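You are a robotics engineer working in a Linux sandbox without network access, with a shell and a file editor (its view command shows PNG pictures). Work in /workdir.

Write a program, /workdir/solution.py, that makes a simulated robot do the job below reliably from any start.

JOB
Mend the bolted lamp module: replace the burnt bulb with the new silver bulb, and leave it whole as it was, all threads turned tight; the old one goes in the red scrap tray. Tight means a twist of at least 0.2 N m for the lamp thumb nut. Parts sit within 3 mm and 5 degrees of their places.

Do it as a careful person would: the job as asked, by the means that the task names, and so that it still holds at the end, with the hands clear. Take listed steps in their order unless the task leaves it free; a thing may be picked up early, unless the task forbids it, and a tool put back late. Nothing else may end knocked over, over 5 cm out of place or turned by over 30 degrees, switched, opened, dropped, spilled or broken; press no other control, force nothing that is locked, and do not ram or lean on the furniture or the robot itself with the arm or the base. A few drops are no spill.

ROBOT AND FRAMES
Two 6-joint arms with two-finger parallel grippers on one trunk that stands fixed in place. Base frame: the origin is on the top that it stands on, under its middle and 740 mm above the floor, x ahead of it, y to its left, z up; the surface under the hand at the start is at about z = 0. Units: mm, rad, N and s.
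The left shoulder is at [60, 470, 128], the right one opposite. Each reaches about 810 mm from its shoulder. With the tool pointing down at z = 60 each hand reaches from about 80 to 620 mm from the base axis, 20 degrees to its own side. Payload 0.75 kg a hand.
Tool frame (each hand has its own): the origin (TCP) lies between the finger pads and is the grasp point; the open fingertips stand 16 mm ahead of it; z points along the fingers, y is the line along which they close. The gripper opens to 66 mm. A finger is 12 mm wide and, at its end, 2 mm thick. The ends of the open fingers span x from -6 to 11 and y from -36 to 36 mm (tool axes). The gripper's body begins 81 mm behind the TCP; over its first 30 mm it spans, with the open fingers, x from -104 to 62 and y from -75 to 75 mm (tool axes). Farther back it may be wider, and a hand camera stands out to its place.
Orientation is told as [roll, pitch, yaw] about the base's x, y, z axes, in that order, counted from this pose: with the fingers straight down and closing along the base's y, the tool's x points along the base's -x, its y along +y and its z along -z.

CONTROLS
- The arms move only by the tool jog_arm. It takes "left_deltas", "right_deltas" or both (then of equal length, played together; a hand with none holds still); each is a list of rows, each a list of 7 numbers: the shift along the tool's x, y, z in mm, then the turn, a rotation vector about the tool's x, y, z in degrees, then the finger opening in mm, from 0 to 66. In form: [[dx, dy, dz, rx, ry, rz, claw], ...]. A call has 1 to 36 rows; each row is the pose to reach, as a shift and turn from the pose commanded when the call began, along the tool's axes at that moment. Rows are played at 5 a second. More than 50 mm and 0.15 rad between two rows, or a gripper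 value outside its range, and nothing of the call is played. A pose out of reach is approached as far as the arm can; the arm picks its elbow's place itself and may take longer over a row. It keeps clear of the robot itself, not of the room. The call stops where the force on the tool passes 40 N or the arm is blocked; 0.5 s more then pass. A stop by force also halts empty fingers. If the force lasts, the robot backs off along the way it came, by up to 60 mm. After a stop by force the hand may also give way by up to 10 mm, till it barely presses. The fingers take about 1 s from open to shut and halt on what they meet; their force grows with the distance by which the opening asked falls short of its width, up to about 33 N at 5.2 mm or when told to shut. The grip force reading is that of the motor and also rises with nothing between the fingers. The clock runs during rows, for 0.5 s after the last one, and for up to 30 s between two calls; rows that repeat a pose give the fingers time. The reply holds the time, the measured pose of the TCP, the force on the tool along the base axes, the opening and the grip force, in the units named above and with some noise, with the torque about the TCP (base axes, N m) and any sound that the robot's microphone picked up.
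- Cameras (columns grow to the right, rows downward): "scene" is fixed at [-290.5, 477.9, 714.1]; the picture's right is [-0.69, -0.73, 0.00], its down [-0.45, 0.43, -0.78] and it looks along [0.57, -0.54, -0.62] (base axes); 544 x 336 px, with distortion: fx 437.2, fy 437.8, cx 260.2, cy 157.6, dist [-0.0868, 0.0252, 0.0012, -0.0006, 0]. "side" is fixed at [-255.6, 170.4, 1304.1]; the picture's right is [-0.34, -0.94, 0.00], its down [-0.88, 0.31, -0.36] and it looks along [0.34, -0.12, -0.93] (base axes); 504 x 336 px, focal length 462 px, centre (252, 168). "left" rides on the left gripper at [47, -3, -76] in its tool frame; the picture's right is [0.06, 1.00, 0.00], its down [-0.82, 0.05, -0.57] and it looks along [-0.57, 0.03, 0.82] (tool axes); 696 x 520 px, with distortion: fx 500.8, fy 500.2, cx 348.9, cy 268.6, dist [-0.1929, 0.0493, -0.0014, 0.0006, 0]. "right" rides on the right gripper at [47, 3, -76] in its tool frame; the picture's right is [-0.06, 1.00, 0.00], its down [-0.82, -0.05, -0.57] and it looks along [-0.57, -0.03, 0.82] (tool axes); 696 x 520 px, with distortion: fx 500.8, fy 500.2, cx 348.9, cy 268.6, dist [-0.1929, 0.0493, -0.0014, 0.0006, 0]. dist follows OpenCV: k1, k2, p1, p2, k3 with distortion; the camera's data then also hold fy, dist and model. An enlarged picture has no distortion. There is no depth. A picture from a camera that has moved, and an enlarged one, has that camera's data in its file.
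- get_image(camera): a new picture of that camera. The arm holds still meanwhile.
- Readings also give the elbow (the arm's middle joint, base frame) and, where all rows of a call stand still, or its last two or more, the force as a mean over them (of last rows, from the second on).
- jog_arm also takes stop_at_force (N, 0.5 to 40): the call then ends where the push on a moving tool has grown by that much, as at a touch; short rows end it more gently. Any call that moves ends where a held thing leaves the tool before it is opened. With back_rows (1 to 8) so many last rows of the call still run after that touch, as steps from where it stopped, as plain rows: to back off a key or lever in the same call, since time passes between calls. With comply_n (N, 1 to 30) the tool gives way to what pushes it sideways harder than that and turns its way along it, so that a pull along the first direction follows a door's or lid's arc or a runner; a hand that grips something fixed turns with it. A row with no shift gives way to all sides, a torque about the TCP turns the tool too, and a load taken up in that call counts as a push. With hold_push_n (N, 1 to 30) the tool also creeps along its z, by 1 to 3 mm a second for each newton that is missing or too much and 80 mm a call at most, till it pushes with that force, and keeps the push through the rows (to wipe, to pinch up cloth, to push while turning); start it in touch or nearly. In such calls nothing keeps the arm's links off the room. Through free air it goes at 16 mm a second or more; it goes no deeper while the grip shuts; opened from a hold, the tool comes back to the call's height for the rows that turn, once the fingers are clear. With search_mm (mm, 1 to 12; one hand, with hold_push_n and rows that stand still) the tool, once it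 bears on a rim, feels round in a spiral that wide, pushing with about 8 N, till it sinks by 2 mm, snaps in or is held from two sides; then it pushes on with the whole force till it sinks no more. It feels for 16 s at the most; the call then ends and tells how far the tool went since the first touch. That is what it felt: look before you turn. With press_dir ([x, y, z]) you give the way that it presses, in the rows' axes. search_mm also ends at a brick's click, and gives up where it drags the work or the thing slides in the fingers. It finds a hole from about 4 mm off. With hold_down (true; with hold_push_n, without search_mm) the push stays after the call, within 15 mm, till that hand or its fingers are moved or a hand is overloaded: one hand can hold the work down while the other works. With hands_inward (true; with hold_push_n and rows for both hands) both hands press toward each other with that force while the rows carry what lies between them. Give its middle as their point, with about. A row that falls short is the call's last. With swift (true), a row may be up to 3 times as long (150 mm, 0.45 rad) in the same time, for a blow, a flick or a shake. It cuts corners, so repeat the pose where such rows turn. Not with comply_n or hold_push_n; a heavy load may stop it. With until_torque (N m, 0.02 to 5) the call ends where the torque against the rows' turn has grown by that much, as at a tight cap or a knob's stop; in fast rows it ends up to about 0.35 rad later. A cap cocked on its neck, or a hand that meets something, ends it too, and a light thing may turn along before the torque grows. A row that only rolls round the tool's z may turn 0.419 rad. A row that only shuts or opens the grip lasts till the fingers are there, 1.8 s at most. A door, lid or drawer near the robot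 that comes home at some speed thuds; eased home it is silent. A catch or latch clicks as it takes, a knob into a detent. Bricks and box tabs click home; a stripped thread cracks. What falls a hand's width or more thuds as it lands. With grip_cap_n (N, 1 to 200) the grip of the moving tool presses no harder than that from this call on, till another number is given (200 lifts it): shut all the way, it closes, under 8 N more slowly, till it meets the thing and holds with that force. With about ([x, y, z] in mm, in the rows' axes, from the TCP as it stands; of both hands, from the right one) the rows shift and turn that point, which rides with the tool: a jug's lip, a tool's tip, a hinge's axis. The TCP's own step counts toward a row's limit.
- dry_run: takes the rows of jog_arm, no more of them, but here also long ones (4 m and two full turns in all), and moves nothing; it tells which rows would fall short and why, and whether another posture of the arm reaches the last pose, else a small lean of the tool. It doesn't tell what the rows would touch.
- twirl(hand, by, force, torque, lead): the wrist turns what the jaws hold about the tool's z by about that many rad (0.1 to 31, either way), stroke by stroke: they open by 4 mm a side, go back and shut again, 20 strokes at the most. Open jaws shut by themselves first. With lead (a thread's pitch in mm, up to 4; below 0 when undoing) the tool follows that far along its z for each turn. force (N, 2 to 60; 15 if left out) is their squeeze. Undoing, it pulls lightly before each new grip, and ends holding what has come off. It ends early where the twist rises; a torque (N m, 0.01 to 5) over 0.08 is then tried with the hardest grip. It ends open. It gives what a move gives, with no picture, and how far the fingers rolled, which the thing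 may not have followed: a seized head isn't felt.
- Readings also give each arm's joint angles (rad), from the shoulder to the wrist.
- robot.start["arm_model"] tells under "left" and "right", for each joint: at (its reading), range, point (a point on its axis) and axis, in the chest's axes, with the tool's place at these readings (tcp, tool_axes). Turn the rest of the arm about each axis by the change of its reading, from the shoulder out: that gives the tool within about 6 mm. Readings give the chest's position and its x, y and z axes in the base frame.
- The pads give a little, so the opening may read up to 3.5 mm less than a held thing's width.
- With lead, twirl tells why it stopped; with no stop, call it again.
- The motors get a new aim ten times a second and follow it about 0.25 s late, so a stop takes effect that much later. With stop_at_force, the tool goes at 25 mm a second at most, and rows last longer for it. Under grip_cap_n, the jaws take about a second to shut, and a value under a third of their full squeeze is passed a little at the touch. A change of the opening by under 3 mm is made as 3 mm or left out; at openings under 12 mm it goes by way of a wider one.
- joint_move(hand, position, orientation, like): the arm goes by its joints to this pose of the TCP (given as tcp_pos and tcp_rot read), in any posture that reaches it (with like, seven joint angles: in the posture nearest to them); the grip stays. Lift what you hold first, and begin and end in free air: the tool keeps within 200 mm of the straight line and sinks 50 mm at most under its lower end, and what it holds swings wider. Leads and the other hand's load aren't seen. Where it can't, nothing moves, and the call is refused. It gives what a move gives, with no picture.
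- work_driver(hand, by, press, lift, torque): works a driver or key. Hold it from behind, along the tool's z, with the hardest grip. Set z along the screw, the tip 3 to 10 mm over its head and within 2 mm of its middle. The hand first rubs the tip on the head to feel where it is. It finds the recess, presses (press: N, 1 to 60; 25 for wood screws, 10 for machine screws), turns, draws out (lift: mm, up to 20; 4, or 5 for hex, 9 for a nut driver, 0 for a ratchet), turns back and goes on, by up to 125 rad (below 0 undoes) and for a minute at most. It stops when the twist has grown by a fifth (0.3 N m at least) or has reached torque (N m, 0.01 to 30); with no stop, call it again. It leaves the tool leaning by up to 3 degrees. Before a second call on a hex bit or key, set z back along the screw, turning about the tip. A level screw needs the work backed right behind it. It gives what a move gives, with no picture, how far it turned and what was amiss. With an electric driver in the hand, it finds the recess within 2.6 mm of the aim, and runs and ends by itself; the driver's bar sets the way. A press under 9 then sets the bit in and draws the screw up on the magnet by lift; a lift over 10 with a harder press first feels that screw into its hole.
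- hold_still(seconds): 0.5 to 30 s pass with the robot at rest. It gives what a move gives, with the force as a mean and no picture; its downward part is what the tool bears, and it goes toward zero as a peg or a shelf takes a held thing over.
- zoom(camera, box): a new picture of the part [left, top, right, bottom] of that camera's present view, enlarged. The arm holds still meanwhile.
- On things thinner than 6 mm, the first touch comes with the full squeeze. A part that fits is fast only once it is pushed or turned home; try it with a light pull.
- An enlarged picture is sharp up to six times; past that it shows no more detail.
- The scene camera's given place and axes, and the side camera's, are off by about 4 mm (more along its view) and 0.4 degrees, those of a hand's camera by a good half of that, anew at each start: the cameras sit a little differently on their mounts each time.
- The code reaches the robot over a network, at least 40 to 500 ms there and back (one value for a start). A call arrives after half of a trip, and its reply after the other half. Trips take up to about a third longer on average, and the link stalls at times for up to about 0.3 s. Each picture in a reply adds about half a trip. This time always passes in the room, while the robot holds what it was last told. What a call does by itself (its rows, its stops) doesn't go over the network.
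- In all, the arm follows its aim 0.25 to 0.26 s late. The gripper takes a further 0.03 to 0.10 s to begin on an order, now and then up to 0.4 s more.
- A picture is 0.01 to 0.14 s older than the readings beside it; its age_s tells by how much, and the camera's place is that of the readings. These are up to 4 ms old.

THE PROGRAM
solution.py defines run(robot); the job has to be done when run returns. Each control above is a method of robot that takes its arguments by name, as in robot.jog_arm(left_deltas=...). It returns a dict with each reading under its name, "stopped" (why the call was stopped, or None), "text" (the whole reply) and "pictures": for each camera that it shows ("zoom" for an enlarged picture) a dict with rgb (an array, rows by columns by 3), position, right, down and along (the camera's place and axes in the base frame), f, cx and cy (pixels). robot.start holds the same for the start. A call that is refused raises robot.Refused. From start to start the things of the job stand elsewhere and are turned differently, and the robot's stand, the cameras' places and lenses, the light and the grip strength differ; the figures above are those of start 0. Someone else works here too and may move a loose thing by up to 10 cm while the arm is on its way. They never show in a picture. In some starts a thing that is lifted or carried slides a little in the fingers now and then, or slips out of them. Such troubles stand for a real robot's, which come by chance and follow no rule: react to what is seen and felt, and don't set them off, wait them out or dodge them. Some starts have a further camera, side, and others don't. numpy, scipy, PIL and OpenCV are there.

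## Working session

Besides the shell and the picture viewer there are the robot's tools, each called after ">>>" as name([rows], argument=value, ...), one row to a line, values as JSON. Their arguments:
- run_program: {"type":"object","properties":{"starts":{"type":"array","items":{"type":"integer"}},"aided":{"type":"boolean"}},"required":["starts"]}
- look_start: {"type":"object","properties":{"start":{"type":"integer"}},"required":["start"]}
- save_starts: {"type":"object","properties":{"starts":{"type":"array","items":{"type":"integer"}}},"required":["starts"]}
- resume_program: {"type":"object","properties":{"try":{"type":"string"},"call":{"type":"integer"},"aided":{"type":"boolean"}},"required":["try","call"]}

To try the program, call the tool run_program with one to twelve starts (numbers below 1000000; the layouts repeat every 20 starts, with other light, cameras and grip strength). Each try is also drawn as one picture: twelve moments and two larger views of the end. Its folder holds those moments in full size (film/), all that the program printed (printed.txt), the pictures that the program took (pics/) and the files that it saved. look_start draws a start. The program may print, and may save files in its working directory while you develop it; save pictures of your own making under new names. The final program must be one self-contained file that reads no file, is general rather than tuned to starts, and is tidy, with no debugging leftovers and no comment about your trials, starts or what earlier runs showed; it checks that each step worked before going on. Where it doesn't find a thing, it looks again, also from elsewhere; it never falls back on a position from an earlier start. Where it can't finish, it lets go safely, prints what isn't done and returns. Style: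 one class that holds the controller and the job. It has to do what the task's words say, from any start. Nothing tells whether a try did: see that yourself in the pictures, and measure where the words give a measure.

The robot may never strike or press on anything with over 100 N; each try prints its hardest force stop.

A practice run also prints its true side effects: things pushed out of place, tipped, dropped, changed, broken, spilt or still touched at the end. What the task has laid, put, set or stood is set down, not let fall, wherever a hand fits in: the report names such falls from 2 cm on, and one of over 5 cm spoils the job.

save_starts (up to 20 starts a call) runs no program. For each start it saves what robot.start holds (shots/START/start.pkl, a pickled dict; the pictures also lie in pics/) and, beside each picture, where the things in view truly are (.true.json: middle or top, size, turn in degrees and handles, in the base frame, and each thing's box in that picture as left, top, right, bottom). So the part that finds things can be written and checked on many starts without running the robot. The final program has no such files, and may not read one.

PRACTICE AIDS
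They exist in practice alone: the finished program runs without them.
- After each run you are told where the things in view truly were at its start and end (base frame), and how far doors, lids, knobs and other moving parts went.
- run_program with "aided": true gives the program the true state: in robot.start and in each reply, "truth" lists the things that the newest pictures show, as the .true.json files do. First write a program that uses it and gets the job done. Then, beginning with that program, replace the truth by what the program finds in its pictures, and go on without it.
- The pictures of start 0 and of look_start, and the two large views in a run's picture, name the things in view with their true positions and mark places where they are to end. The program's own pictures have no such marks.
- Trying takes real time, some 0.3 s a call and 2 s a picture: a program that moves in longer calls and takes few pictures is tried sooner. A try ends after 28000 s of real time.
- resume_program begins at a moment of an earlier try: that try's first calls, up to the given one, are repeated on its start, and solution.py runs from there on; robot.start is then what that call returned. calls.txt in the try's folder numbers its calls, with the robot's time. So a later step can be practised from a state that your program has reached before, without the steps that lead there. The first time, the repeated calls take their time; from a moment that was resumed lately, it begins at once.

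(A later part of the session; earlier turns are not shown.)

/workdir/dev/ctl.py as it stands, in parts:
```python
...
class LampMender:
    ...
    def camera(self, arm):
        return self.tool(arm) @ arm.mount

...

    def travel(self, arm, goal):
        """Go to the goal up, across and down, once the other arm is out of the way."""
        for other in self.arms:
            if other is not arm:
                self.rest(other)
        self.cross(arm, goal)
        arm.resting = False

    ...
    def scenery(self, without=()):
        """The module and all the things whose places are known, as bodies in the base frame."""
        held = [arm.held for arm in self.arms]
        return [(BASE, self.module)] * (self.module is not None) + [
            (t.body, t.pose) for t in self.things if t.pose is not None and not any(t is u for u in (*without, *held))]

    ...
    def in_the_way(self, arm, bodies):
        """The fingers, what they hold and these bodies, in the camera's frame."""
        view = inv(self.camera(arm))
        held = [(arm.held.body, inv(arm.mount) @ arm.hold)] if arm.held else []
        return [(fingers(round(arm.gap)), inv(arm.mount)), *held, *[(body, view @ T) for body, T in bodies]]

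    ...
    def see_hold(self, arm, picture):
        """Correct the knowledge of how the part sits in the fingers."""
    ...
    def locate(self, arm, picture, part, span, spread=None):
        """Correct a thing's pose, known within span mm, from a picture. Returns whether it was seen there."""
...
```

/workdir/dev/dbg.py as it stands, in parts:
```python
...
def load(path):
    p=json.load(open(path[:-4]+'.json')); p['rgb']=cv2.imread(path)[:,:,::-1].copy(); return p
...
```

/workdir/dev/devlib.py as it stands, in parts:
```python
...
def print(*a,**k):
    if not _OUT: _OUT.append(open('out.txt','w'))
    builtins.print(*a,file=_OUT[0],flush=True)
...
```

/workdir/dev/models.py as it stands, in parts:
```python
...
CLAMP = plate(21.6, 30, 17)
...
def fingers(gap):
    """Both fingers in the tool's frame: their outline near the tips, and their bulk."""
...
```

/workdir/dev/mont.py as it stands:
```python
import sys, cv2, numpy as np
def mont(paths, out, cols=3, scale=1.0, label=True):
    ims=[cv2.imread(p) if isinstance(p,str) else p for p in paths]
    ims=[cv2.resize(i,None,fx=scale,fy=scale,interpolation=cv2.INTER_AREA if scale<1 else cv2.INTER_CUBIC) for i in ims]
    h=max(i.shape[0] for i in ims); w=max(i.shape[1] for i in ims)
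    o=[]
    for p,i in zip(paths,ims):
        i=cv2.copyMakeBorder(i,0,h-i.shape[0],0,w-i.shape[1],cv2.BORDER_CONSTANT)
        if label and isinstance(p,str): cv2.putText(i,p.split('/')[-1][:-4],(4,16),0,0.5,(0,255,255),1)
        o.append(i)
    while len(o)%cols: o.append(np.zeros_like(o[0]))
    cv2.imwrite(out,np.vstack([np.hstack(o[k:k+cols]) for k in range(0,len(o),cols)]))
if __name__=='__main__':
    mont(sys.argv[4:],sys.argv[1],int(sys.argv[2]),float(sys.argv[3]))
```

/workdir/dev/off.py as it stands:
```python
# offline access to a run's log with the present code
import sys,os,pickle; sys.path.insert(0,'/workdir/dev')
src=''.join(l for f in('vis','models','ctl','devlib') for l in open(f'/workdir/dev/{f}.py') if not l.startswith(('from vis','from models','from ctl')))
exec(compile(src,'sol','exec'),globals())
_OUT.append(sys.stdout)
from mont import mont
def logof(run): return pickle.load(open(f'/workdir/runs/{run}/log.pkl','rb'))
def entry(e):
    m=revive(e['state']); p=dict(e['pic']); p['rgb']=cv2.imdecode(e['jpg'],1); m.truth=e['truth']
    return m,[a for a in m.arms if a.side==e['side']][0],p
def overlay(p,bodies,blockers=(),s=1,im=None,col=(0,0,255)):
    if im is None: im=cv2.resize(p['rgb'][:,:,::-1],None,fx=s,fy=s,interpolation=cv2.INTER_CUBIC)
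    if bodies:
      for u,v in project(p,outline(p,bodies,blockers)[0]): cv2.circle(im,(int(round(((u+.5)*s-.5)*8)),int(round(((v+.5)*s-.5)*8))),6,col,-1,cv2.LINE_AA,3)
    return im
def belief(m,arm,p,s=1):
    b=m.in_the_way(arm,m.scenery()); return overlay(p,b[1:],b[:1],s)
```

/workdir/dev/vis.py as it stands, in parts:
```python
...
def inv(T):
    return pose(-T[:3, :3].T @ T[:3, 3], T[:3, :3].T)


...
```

View /workdir/view/m.png

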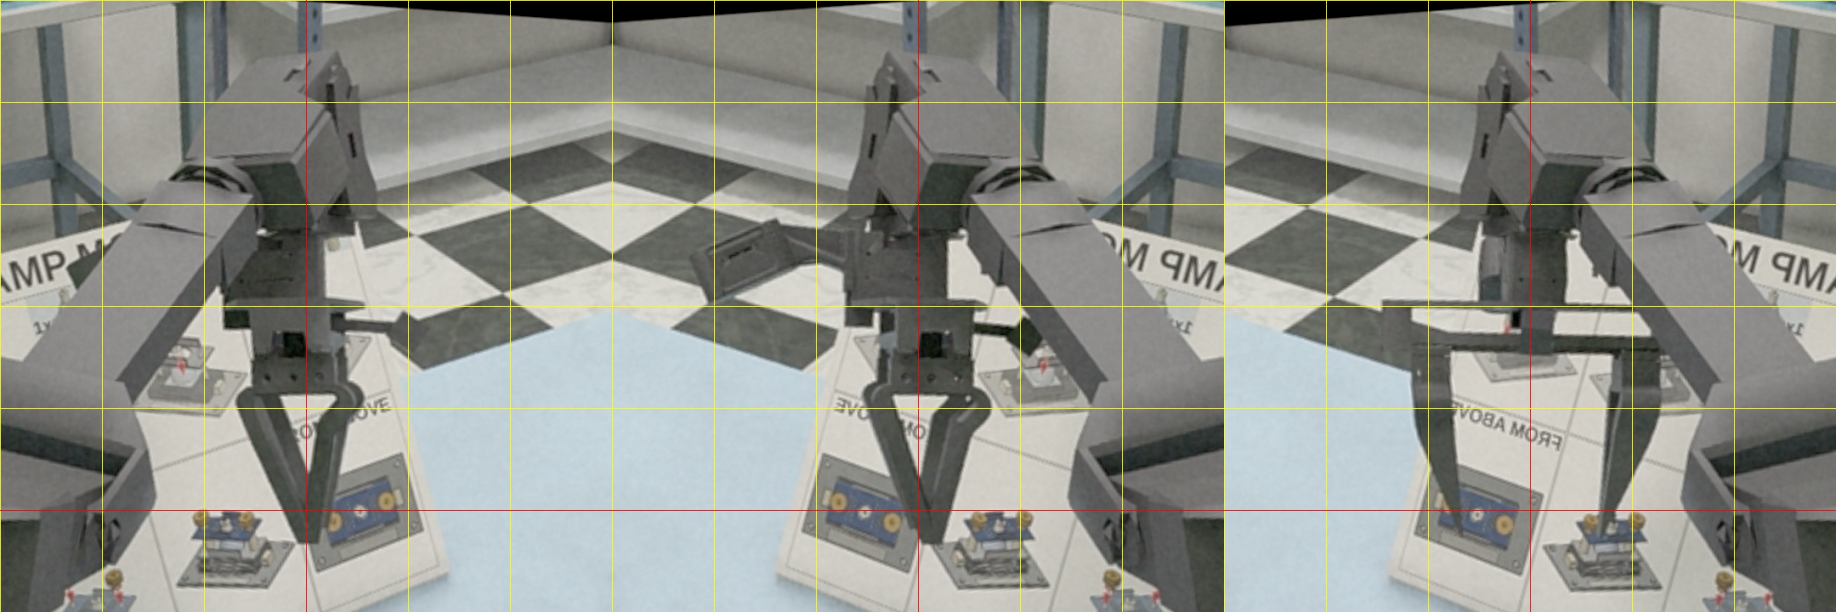

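```bash
cd /workdir/dev; cat > t6.py <<'E'
from off import *
ims=[]
for r,i in (('020_start3',39),('020_start3',60),('020_start13',39)):
    L=logof(r); m,a,p=entry(L[i]); part=m.clamp
    if a.held: m.see_hold(a,p); T=inv(a.mount)@a.hold; bl=[(fingers(round(a.gap)),inv(a.mount))]
    else: m.locate(a,p,part,4); T=inv(m.camera(a))@part.pose; bl=m.in_the_way(a,m.scenery([part]))
    ims.append(overlay(p,[(CLAMP,T)],bl,1.5)[:,220:830])
mont(ims,'/workdir/view/m.png',3,1)
E
python3 t6.py
```

```text
  [-1] locate bulb clamp True 0.48/295 [-0.95  0.42 -0.83 -0.34 -1.18  0.01] mine [265.9 -42.7  37.1] yaw -2 lean 1.0 true [250.0, -50.0, 39.0] -90.0 0
  [-1] hold 0.40/378 wide 0.40/383 [-0.02 -0.03 -0.23 -0.29  0.19  0.11] mine [266.7 -43.3  39.4] yaw -2 lean 0.3 true [250.0, -51.0, 41.0] -90.0 1
  [-1] locate bulb clamp True 0.59/311 [-0.27  0.28  0.48 -0.28 -0.44  0.19] mine [109.   52.   37.9] yaw -1 lean 0.7 true [100.0, 50.0, 39.0] -90.0 0
```

View /workdir/view/m.png

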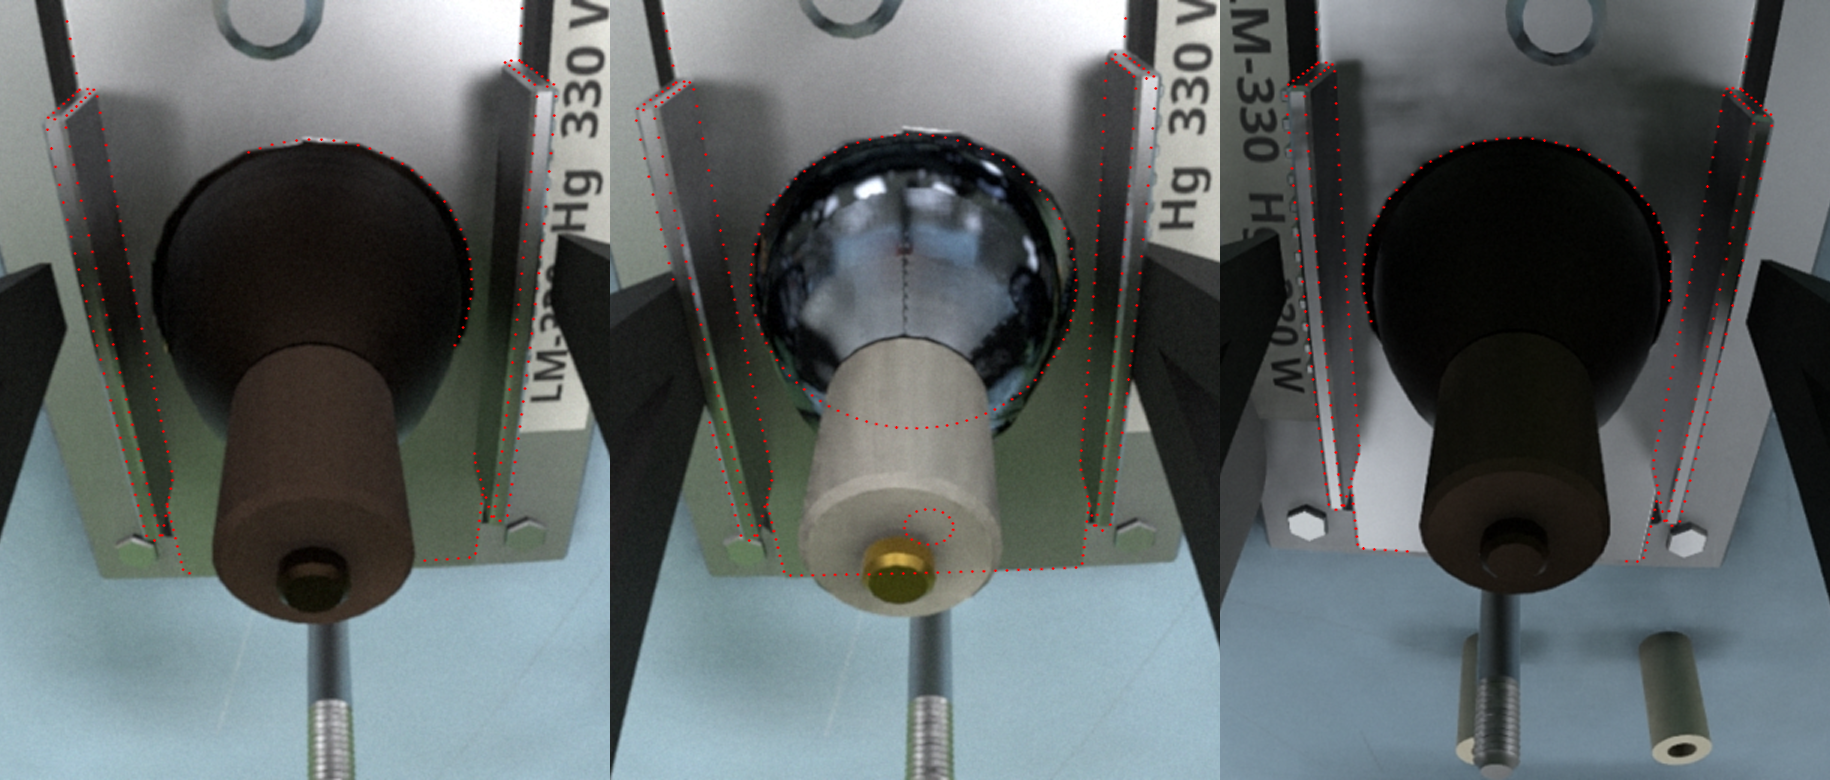

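```bash
cd /workdir; python3 dev/mont.py view/m.png 5 0.55 $(for i in $(seq 0 19); do echo shots/$i/pics/000_left.png; done)
```

```text
(no output)
```

View /workdir/view/m.png

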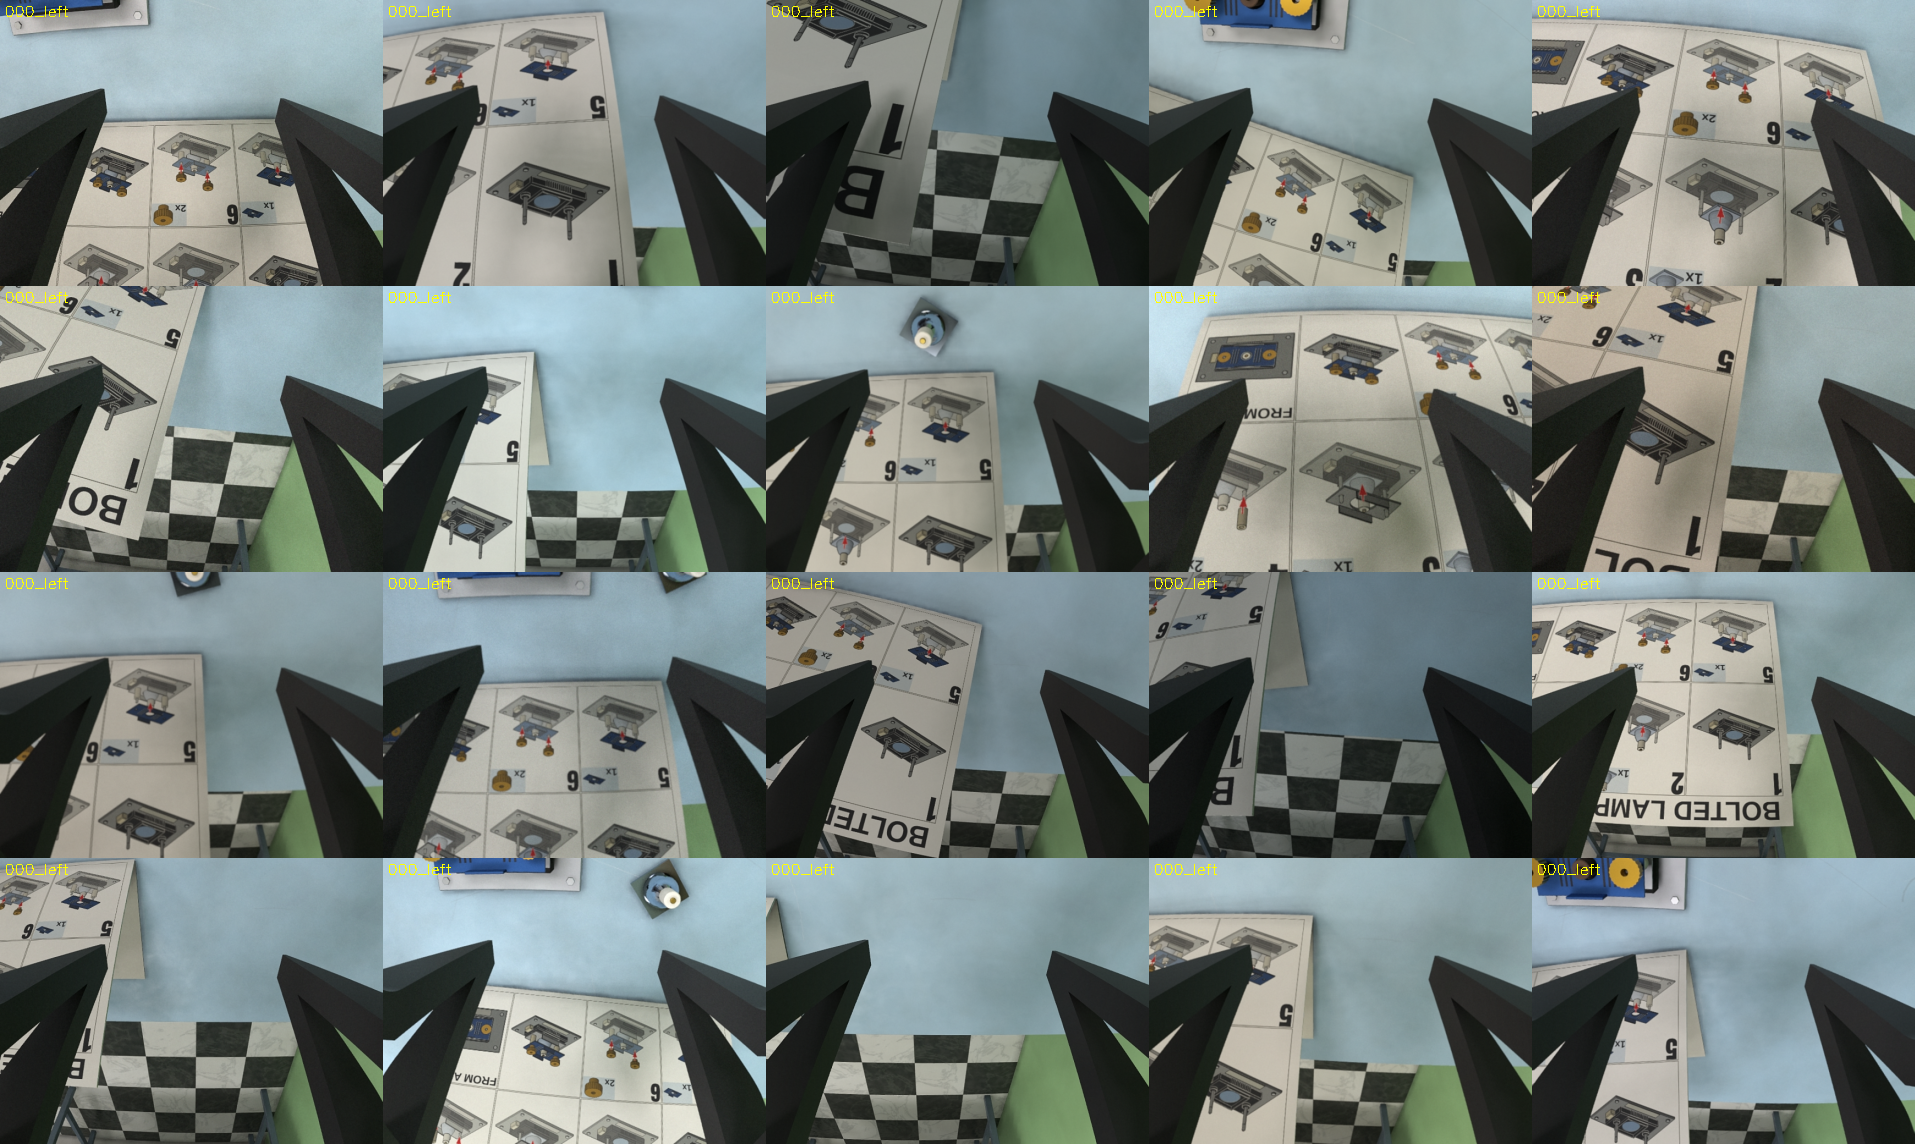

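```bash
cd /workdir/dev; cp ctl.py old/ctl_v2.py; python3 - <<'E'
import pickle,numpy as np
np.set_printoptions(precision=1,suppress=True)
s=pickle.load(open('/workdir/shots/0/start.pkl','rb')); m=s['arm_model']['left']
print(np.array(m['point']),np.degrees(m['at']),np.degrees(m['range']),np.array(m['axis']),m['tcp'])
E
python3 - <<'E'
s=open('/workdir/dev/ctl.py').read()
head=s[:s.index("    def travel(self, arm, goal):")]
open('/workdir/dev/part1.txt','w').write(head)
E
```

```text
[[ 60.  470.  -48. ]
 [ 60.  470.    0. ]
 [ 60.  470.    0. ]
 [113.6 406.6 294.4]
 [242.4 254.3 310.2]
 [306.7 178.2 318. ]
 [306.1 179.1 213.3]] [49.8  4.5  0.  80.9 -0.  95.1 49.7] [[-175.  175.]
 [-104.   70.]
 [   0.    0.]
 [   2.  178.]
 [-175.  175.]
 [-105.  126.]
 [-175.  175.]] [[ 0.   0.  -1. ]
 [ 0.8  0.6  0. ]
 [ 0.   0.   0. ]
 [ 0.8  0.6  0. ]
 [-0.6  0.8 -0.1]
 [ 0.8  0.6  0. ]
 [ 0.  -0.   1. ]] [305.6, 179.8, 118.3]
```

```bash
cd /workdir && ls dev && wc -l dev/*.py && cat dev/build.sh && cat dev/vis.py
```

```text
an1.py
an2.py
an3.py
an4.py
an5.py
an6.py
an7.py
ba.pkl
ba.py
ba0.py
base.py
bav.py
build.sh
cov.py
ctl.py
dbg.py
devlib.py
e1.py
e10.py
e11.py
e12.py
e13.py
e14.py
e15.py
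e16.py
e17.py
e2.py
e3.py
e4.py
e5.py
e6.py
e7.py
e8.py
e9.py
grid.py
kin.py
lg.py
models.py
mont.py
off.py
old
part1.txt
pm.py
poses4.pkl
sm.py
t1.py
t2.py
t3.py
t4.py
t5.py
t6.py
vis.py
    17 dev/an1.py
    22 dev/an2.py
    27 dev/an3.py
    24 dev/an4.py
    22 dev/an5.py
    65 dev/an6.py
    10 dev/an7.py
    71 dev/ba.py
    43 dev/ba0.py
    63 dev/base.py
    10 dev/bav.py
    23 dev/cov.py
   726 dev/ctl.py
    11 dev/dbg.py
    79 dev/devlib.py
    20 dev/e1.py
    25 dev/e10.py
     8 dev/e11.py
    11 dev/e12.py
    30 dev/e13.py
     9 dev/e14.py
    15 dev/e15.py
     5 dev/e16.py
    13 dev/e17.py
    20 dev/e2.py
    18 dev/e3.py
    23 dev/e4.py
    14 dev/e5.py
    15 dev/e6.py
    28 dev/e7.py
    55 dev/e8.py
    22 dev/e9.py
    12 dev/grid.py
    26 dev/kin.py
     8 dev/lg.py
    61 dev/models.py
    14 dev/mont.py
    17 dev/off.py
    35 dev/pm.py
    33 dev/sm.py
    11 dev/t1.py
    26 dev/t2.py
     5 dev/t3.py
    19 dev/t4.py
    12 dev/t5.py
     8 dev/t6.py
   335 dev/vis.py
  2166 total
#!/bin/bash
cd /workdir; cat dev/vis.py dev/models.py dev/ctl.py "$@" | grep -v -E '^from (vis|models|ctl) import' > solution.py; python3 -m py_compile solution.py
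from functools import lru_cache
from types import SimpleNamespace

import cv2
import numpy as np
from scipy.spatial import ConvexHull
from scipy.spatial.transform import Rotation

DOWN = np.diag([-1.0, 1.0, -1.0])       # the tool's axes with the fingers straight down


# ---------------------------------------------------------------- poses

def pose(position=(0, 0, 0), turn=None):
    """A 4 x 4 pose from a position and a rotation matrix."""
    out = np.eye(4)
    out[:3, 3] = position
    if turn is not None:
        out[:3, :3] = turn
    return out


def rot(axes, degrees):
    return Rotation.from_euler(axes, degrees, degrees=True).as_matrix()


def nudge(x):
    """The pose made of a shift x[:3] (mm) and a rotation vector x[3:] (degrees)."""
    return pose(x[:3], Rotation.from_rotvec(x[3:], degrees=True).as_matrix())


def unnudge(T):
    return np.r_[T[:3, 3], Rotation.from_matrix(T[:3, :3]).as_rotvec(degrees=True)]


def inv(T):
    return pose(-T[:3, :3].T @ T[:3, 3], T[:3, :3].T)


def carry(T, points):
    return np.asarray(points, float) @ T[:3, :3].T + T[:3, 3]


def difference(a, b):
    """Shift and turn, in base axes, that lead from pose a to pose b."""
    return np.r_[b[:3, 3] - a[:3, 3], Rotation.from_matrix(b[:3, :3] @ a[:3, :3].T).as_rotvec(degrees=True)]


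def shifted(T, x):
    """Pose T moved by a shift, and perhaps a turn about its own origin, in base axes."""
    turn = Rotation.from_rotvec(x[3:], degrees=True).as_matrix() if len(x) == 6 else np.eye(3)
    return pose(T[:3, 3] + x[:3], turn @ T[:3, :3])


def raised(T, height):
    return shifted(T, (0, 0, height))


def spun(T, degrees):
    """Pose T turned about its own z."""
    return T @ pose(turn=rot('z', degrees))


def upright(position, yaw=0.0, pitch=0.0):
    """The pose of a tool that points down."""
    return pose(position, rot('yz', (pitch, yaw)) @ DOWN)


def yaw_of(tool):
    return np.degrees(np.arctan2(-tool[0, 1], tool[1, 1]))


def lean_of(T):
    return np.degrees(np.arccos(np.clip(T[2, 2], -1, 1)))


# ---------------------------------------------------------------- shapes
# A shape holds sampled edges (point, tangent), lathed walls whose outline depends on the view
# (x, y, z, radius, slope), and convex solids (rows of outward normal and offset) that hide edges.

def shape(edges=(), walls=(), solids=()):
    return dict(edges=np.reshape(edges, (-1, 6)), walls=np.reshape(walls, (-1, 5)), solids=list(solids))


def join(*parts):
    return shape(np.vstack([p['edges'] for p in parts]), np.vstack([p['walls'] for p in parts]),
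                 [s for p in parts for s in p['solids']])


def lines(corners, step=2.0, closed=True):
    corners = np.array(corners, float)
    ends = np.roll(corners, -1, axis=0)
    edges = []
    for a, b in list(zip(corners, ends))[:None if closed else -1]:
        length = np.linalg.norm(b - a)
        count = max(1, round(length / step))
        edges += [np.r_[a + (b - a) * (k + 0.5) / count, (b - a) / length] for k in range(count)]
    return shape(edges)


def rectangle(xs, ys, z, step=2.0):
    return lines([(xs[0], ys[0], z), (xs[1], ys[0], z), (xs[1], ys[1], z), (xs[0], ys[1], z)], step)


def ring(radius, z, at=(0, 0), step=1.5):
    a = np.linspace(0, 2 * np.pi, max(8, round(2 * np.pi * radius / step)), endpoint=False)
    c, s, zero = np.cos(a), np.sin(a), 0 * a
    return shape(np.c_[at[0] + radius * c, at[1] + radius * s, z + zero, -s, c, zero])


def hull(points):
    return shape(solids=[np.unique(ConvexHull(points).equations.round(5), axis=0)])


def slab(xs, ys, zs):
    return hull([(x, y, z) for x in xs for y in ys for z in zs])


def block(corners, step=2.0):
    """The convex body with these corners, and its edges."""
    corners = np.array(corners, float)
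    body = hull(corners)
    on = np.abs(corners @ body['solids'][0][:, :3].T + body['solids'][0][:, 3]) < 1e-3
    pairs = np.argwhere(np.triu(on.astype(int) @ on.T >= 2, 1))
    return join(body, *[lines(corners[pair], step, False) for pair in pairs])


def box(xs, ys, zs, step=2.0, bevel=0.0):
    corners = np.array([(x, y, z) for x in xs for y in ys for z in zs], float)
    inward = np.sign(corners.mean(0) - corners) * bevel
    return block(np.vstack([corners + inward * (1 - axis) for axis in np.eye(3)]) if bevel else corners, step)


def lathe(profile, at=(0, 0), step=1.5):
    """A convex turned body from (radius, z) pairs that rise in z."""
    walls = []
    for (r0, z0), (r1, z1) in zip(profile, profile[1:]):
        count = max(1, round(np.hypot(r1 - r0, z1 - z0) / step))
        walls += [(*at, z0 + (z1 - z0) * t, r0 + (r1 - r0) * t, (r1 - r0) / (z1 - z0))
                  for t in (np.arange(count) + 0.5) / count]
    angles = np.linspace(0, 2 * np.pi, 16, endpoint=False)
    corners = [(at[0] + r * np.cos(a), at[1] + r * np.sin(a), z) for r, z in profile for a in angles]
    return join(shape(walls=walls), hull(corners))


def drum(radius, zs, at=(0, 0), step=1.5):
    return join(lathe([(radius, zs[0]), (radius, zs[1])], at, step), *[ring(radius, z, at, step) for z in zs])


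# ---------------------------------------------------------------- pictures

NO_MATCH = SimpleNamespace(move=np.eye(4), score=0.0, count=0)


def project(picture, points):
    """Pixels of points given in the camera's frame."""
    depth = np.maximum(points[..., 2], 1.0)
    a, b = points[..., 0] / depth, points[..., 1] / depth
    if 'dist' in picture:
        k1, k2, p1, p2, k3 = picture['dist']
        rr = np.minimum(a * a + b * b, 1.5)
        gain = 1 + rr * (k1 + rr * (k2 + rr * k3))
        a, b = (a * gain + 2 * p1 * a * b + p2 * (rr + 2 * a * a),
                b * gain + p1 * (rr + 2 * b * b) + 2 * p2 * a * b)
    return np.stack([picture['f'] * a + picture['cx'], picture.get('fy', picture['f']) * b + picture['cy']], -1)


def camera_pose(picture):
    axes = np.array([picture['right'], picture['down'], picture['along']], float).T
    return pose(picture['position'], Rotation.from_matrix(axes).as_matrix())


def hidden(points, bodies, margin=0.0):
    """Which points (camera frame) lie behind the solids of the bodies: (shape, pose in the camera's frame)."""
    out = np.zeros(len(points), bool)
    for body, T in bodies:
        back = inv(T)
        eye, ends = back[:3, 3], carry(back, points)
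        for planes in body['solids']:
            start = planes[:, :3] @ eye + planes[:, 3] - margin
            rise = (ends - eye) @ planes[:, :3].T
            t = -start / np.where(np.abs(rise) < 1e-9, 1e-9, rise)
            enter = np.where(rise < 0, t, 0).max(1)
            leave = np.where(rise > -1e-9, t, 1).min(1)
            out |= np.maximum(enter, 0) < np.minimum(leave, 1)
    return out


def distance(points, bodies):
    """About how far each point is from the nearest solid of the bodies."""
    return np.min([(carry(inv(T), points) @ planes[:, :3].T + planes[:, 3]).max(1)
                   for body, T in bodies for planes in body['solids']], axis=0)


def outline(picture, bodies, blockers=()):
    """Points and tangents (camera frame) of the bodies' edges that the camera sees."""
    points, tangents = [], []
    for body, T in bodies:
        edges = [body['edges']]
        x, y, z, radius, slope = body['walls'].T
        eye = inv(T)[:3, 3]
        cosine = (radius + slope * (eye[2] - z)) / np.maximum(np.hypot(eye[0] - x, eye[1] - y), 1e-6)
        for side in (-1, 1):
            a = np.arctan2(eye[1] - y, eye[0] - x) + side * np.arccos(np.clip(cosine, -1, 1))
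            c, s = np.cos(a), np.sin(a)
            edges.append(np.c_[x + radius * c, y + radius * s, z, slope * c, slope * s, 1 + 0 * a][np.abs(cosine) < 0.9])
        edges = np.vstack(edges)
        points.append(carry(T, edges[:, :3]))
        tangents.append(edges[:, 3:] @ T[:3, :3].T)
    points, tangents = np.vstack(points), np.vstack(tangents)
    pixels = project(picture, points)
    length = np.linalg.norm(project(picture, points + tangents) - pixels, axis=1)
    rows, columns = picture['rgb'].shape[:2]
    keep = ((points[:, 2] > 20) & (pixels > 4).all(1) & (pixels < (columns - 5, rows - 5)).all(1)
            & (length * points[:, 2] > 0.25 * picture['f']))
    points, tangents = points[keep], tangents[keep]
    keep = ~hidden(points, bodies, -0.08) & ~hidden(points, blockers, 1.0)
    return points[keep], tangents[keep]


def edge_normals(picture, points, tangents):
    pixels = project(picture, points)
    along = project(picture, points + 0.1 * tangents) - pixels
    along /= np.maximum(np.linalg.norm(along, axis=-1, keepdims=True), 1e-9)
    return pixels, np.stack([-along[..., 1], along[..., 0]], -1)


def toned(picture):
    """The picture with its darks opened up, and the level of its grain."""
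    if 'toned' not in picture:
        tone = cv2.GaussianBlur(np.float32(picture['rgb'] / 255.0) ** 0.75 * 255, (0, 0), 0.6)
        picture['toned'] = tone
        picture['grain'] = float(np.median(np.linalg.norm(np.diff(cv2.blur(tone, (1, 5)), axis=1), axis=2)))
    return picture['toned'], picture['grain']


def edge_candidates(picture, pixels, normals, reach):
    """Offsets along the normals at which the colour changes fastest, and how clear each is (0 to 1)."""
    tone, grain = toned(picture)
    offsets = np.arange(-reach - 1, reach + 1.01, 0.5)
    along = np.c_[normals[:, 1], -normals[:, 0]]
    profile = 0
    for shift in (-2, -1, 0, 1, 2):
        grid = np.float32((pixels + shift * along)[:, None] + offsets[None, :, None] * normals[:, None])
        profile = profile + cv2.remap(tone, grid, None, cv2.INTER_LINEAR, borderMode=cv2.BORDER_REPLICATE) / 5
    slope = np.linalg.norm(profile[:, 2:] - profile[:, :-2], axis=2)
    left, mid, right = slope[:, :-2], slope[:, 1:-1], slope[:, 2:]
    place = offsets[2:-2] + 0.25 * np.clip((left - right) / np.minimum(left - 2 * mid + right, -1e-6), -1, 1)
    excess = np.maximum(mid - 2.0 * grain, 0) * ((mid >= left) & (mid > right))
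    clear = excess / (excess + 3.0 + 2.0 * grain)
    best = np.argsort(-clear, axis=1)[:, :6]
    return np.take_along_axis(place, best, 1), np.take_along_axis(clear, best, 1)


def fit(picture, bodies, frame, spread, blockers=(), start=None, reach=(8, 4, 2.5)):
    """Move the bodies, given in a frame that is given in the camera's, until their edges lie on the picture's.

    spread is how far (mm and degrees, in that frame) they may plausibly be off. Returns the move, the share
    of the edges that were found (score), their number (count) and what they tell about the move (information).
    """
    spread = np.maximum(np.asarray(spread, float), 1e-3)
    move = np.eye(4) if start is None else start
    for width in reach:
        T = frame @ move
        points, tangents = outline(picture, [(b, T @ B) for b, B in bodies], blockers)
        if len(points) < 12:
            return NO_MATCH
        pixels, normals = edge_normals(picture, points, tangents)
        place, clear = edge_candidates(picture, pixels, normals, width + 1)
        local = carry(inv(T), points)
        base = project(picture, points)
        slopes = np.stack([((project(picture, carry(T @ nudge(0.01 * e), local)) - base) * normals).sum(1) * 100
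                           for e in np.eye(6)], 1)
        step, offset = np.zeros(6), unnudge(move)
        for blur in np.geomspace(width / 2, max(width / 5, 0.55), 8):
            miss = place - (slopes @ step)[:, None]
            near = clear ** 2 * np.exp(-0.5 * (miss / blur) ** 2)
            weight = near / (near.sum(1, keepdims=True) + 0.08) / (3 * blur ** 2)
            information = slopes.T @ (slopes * weight.sum(1)[:, None])
            step = np.linalg.solve(information + np.diag(spread ** -2),
                                   slopes.T @ (weight * place).sum(1) - offset / spread ** 2)
        move = move @ nudge(step)
    miss = place - (slopes @ step)[:, None]
    score = float((clear * np.exp(-0.5 * (miss / 0.9) ** 2)).max(1).mean())
    return SimpleNamespace(move=move, score=score, count=len(points), information=information)


def edge_maps(picture, slack):
    """For eight directions: how clear an edge of that direction is within slack pixels."""
    key = ('maps', slack)
    if key not in picture:
        tone, grain = toned(picture)
        tone = cv2.GaussianBlur(tone, (0, 0), 0.8)
        gx, gy = (cv2.Sobel(tone, -1, 1 - k, k, scale=0.125) for k in (0, 1))
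        xx, xy, yy = (gx * gx).sum(2), (gx * gy).sum(2), (gy * gy).sum(2)
        excess = np.maximum(np.sqrt(np.hypot(xx - yy, 2 * xy)) - 1.5 * grain, 0)
        clear, angle = excess / (excess + 3.0 + 1.5 * grain), np.arctan2(2 * xy, xx - yy)
        disc = cv2.getStructuringElement(cv2.MORPH_ELLIPSE, (2 * slack + 1,) * 2)
        maps = [cv2.dilate(clear * np.maximum(np.cos(angle - k * np.pi / 4), 0) ** 3, disc) for k in range(8)]
        picture[key] = np.pad(np.stack([cv2.GaussianBlur(m, (0, 0), slack / 2) for m in maps]), ((0, 0), (1, 1), (1, 1)))
    return picture[key]


def lattice(spans, steps):
    """All moves on a grid: per axis (shift, then turn) a half span and a step."""
    axes = [np.arange(-(s // d), s // d + 1) * d if s else [0.0] for s, d in zip(spans, steps)]
    return np.stack(np.meshgrid(*axes, indexing='ij'), -1).reshape(-1, 6)


def search(picture, bodies, frame, moves, spread, blockers=(), slack=3, tries=5):
    """Like fit, but begun from the most promising of many moves (rows as for nudge)."""
    points, tangents = outline(picture, [(b, frame @ B) for b, B in bodies], blockers)
    if len(points) < 12:
        return NO_MATCH
    pick = np.linspace(0, len(points) - 1, min(len(points), 160)).astype(int)
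    local, heading = carry(inv(frame), points[pick]), tangents[pick] @ frame[:3, :3]
    maps = edge_maps(picture, slack)
    scores, middles = [], []
    for chunk in np.array_split(moves, len(moves) // 2000 + 1):
        turns = np.float32(frame[:3, :3] @ Rotation.from_rotvec(chunk[:, 3:], degrees=True).as_matrix()).transpose(0, 2, 1)
        pixels, normals = edge_normals(picture, np.float32(local) @ turns + np.float32(carry(frame, chunk[:, :3]))[:, None],
                                       np.float32(heading) @ turns)
        way = np.rint(np.arctan2(normals[..., 1], normals[..., 0]) * 8 / np.pi).astype(int) % 8
        cell = np.clip(np.rint(pixels) + 1, 0, (maps.shape[2] - 1, maps.shape[1] - 1)).astype(int)
        scores.append(maps[way, cell[..., 1], cell[..., 0]].mean(1))
        middles.append(pixels[:, ::20])
    scores, middles = np.concatenate(scores), np.concatenate(middles)
    results = []
    for _ in range(tries):
        best = np.argmax(scores)
        if scores[best] <= 0:
            break
        results.append(fit(picture, bodies, frame, spread, blockers, nudge(moves[best]), (2 * slack + 2, 5, 3, 2.5)))
        scores[np.linalg.norm(middles - middles[best], axis=2).mean(1) < 1.5 * slack] = 0
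    return max(results, key=lambda r: r.score * min(r.count, len(points)), default=NO_MATCH)
```

```bash
cd /workdir && cat dev/models.py
```

```text
from vis import *

# ---------------------------------------------------------------- the things, in mm
# The module's frame lies on the table under its middle, y through the studs. A part's lies under its foot.

STUDS = (-42.0, 42.0)
STUD_TOP = 80.5


def plate(hole, tab, height):
    """The clamp or the shield: a plate with a middle hole, two stud holes and two tabs to hold it by."""
    return join(box((-26, 26), (-53, 53), (0, 2.7)), ring(hole, 2.7), *[ring(4.05, 2.7, (0, y)) for y in STUDS],
                *[box((x - 1, x + 1), (-tab, tab), (2.7, height)) for x in (-25, 25)])


BASE = join(
    box((-55, 55), (-85, 85), (0, 5.9), 3, 1.5),
    *[ring(4.2, 8.1, (x, y), 3) for x in (-43, 43) for y in (-73, 73)],
    lines([(-53.5, 45, 6), (-35.9, 45, 6), (-35.9, -45, 6), (-53.5, -45, 6)], 3, False),
    box((-33, 33), (-55, 55), (5.7, 24), 3, 3), slab((-34.5, 34.5), (-26, 26), (6, 21)),
    box((-11.8, 11.8), (-68, -54), (8, 21.9), 3, 1.2), ring(21, 24),
    *[slab(*spans, (24, 30)) for side in ((-28, -25.5), (25.5, 28)) for spans in ((side, (-28, 28)), ((-28, 28), side))],
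    *[join(drum(7.8, (24, 28.7), (0, y), 4), lathe([(3, 28.7), (3, 79.5), (2, STUD_TOP)], (0, y), 1),
           ring(2, STUD_TOP, (0, y), 0.8)) for y in STUDS])
SHIELD = join(plate(11.15, 17.8, 15),
              *[rectangle((-17.1, 17.1), (y - 1.05, y + 1.05), 2.7, 3) for y in (-26, -21, -16, 16, 21, 26)])
CLAMP = plate(21.6, 30, 17)
NUT = join(drum(12.7, (11.1, 22)), drum(6.9, (0, 11.1)), ring(3.15, 22, step=0.5))
SLEEVE = join(drum(7.5, (0, 32), step=1), ring(3.7, 32, step=0.7))
BULB = join(box((-25, 25), (-25, 25), (0, 5.5)), ring(20, 5.5, step=3),
            lathe([(20, 5.5), (19.5, 12.7), (17.4, 19.9), (14.2, 27.2), (7.9, 34.4)]),
            drum(8.5, (34.4, 55)), drum(2.9, (55, 58)))
TRAY = join(*[rectangle((-half, half), (-half, half), z, 4) for half, z in ((64.1, 0), (61.5, 4), (64.6, 35), (62, 35))],
            *[slab(*spans, (0, 35)) for side in ((-64, -62), (62, 64)) for spans in ((side, (-64, 64)), ((-64, 64), side))],
            slab((-64, 64), (-64, 64), (0, 4)))
POST = join(lathe([(25, 0), (25, 900)]), lathe([(45, 0), (45, 60)]))
ARM_BASE = lathe([(105, 0), (105, 170)])


@lru_cache(None)
def fingers(gap):
    """Both fingers in the tool's frame: their outline near the tips, and their bulk."""
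    parts = []
    for side in (-1, 1):
        def at(*points):
            return [(x, side * (y + gap / 2), z) for x, y, z in points]
        bump = [(16 + 11.5 * np.cos(a), y, -50 + 11.5 * np.sin(a)) for a in np.arange(12) * np.pi / 6 for y in (5.5, 27)]
        parts += [lines(at((8.6, -0.07, 16), (-1.4, -0.14, 16)), 1.0, False),
                  lines(at((-1.4, -0.14, 16), (-23.4, 6.04, -44)), 2.5, False),
                  lines(at((8.6, 1.29, 16), (17.15, 22.08, -29)), 2.5, False),
                  hull(at((8.4, 0.1, 15.8), (-1.2, 0.1, 15.8), (8.4, 1.1, 15.8), (-1.2, 1.1, 15.8), (16.9, 4.9, -29),
                          (16.9, 21.8, -29), (-29, 8, -60), (-29, 36, -60), (20, 8, -60), (20, 34, -60))),
                  hull(at(*bump, (20, 5.5, -75), (20, 45, -75), (0, 45, -60)))]
    return join(*parts)


def hand_points(gap):
    """Points on the outside of the fingers, the camera and the gripper's body, in the tool's frame."""
    return np.array([(x, side * y, z) for side in (-1, 1) for x, y, z in
                     [(x, gap / 2 + 1.5 + 0.46 * up, 16 - up) for up in range(0, 70, 6) for x in (-2 - 0.37 * up, 9 + 0.19 * up)]
                     + [(62, 20, -70), (45, 55, -81), (0, 75, -81), (-60, 55, -81), (-104, 25, -90)]])
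```

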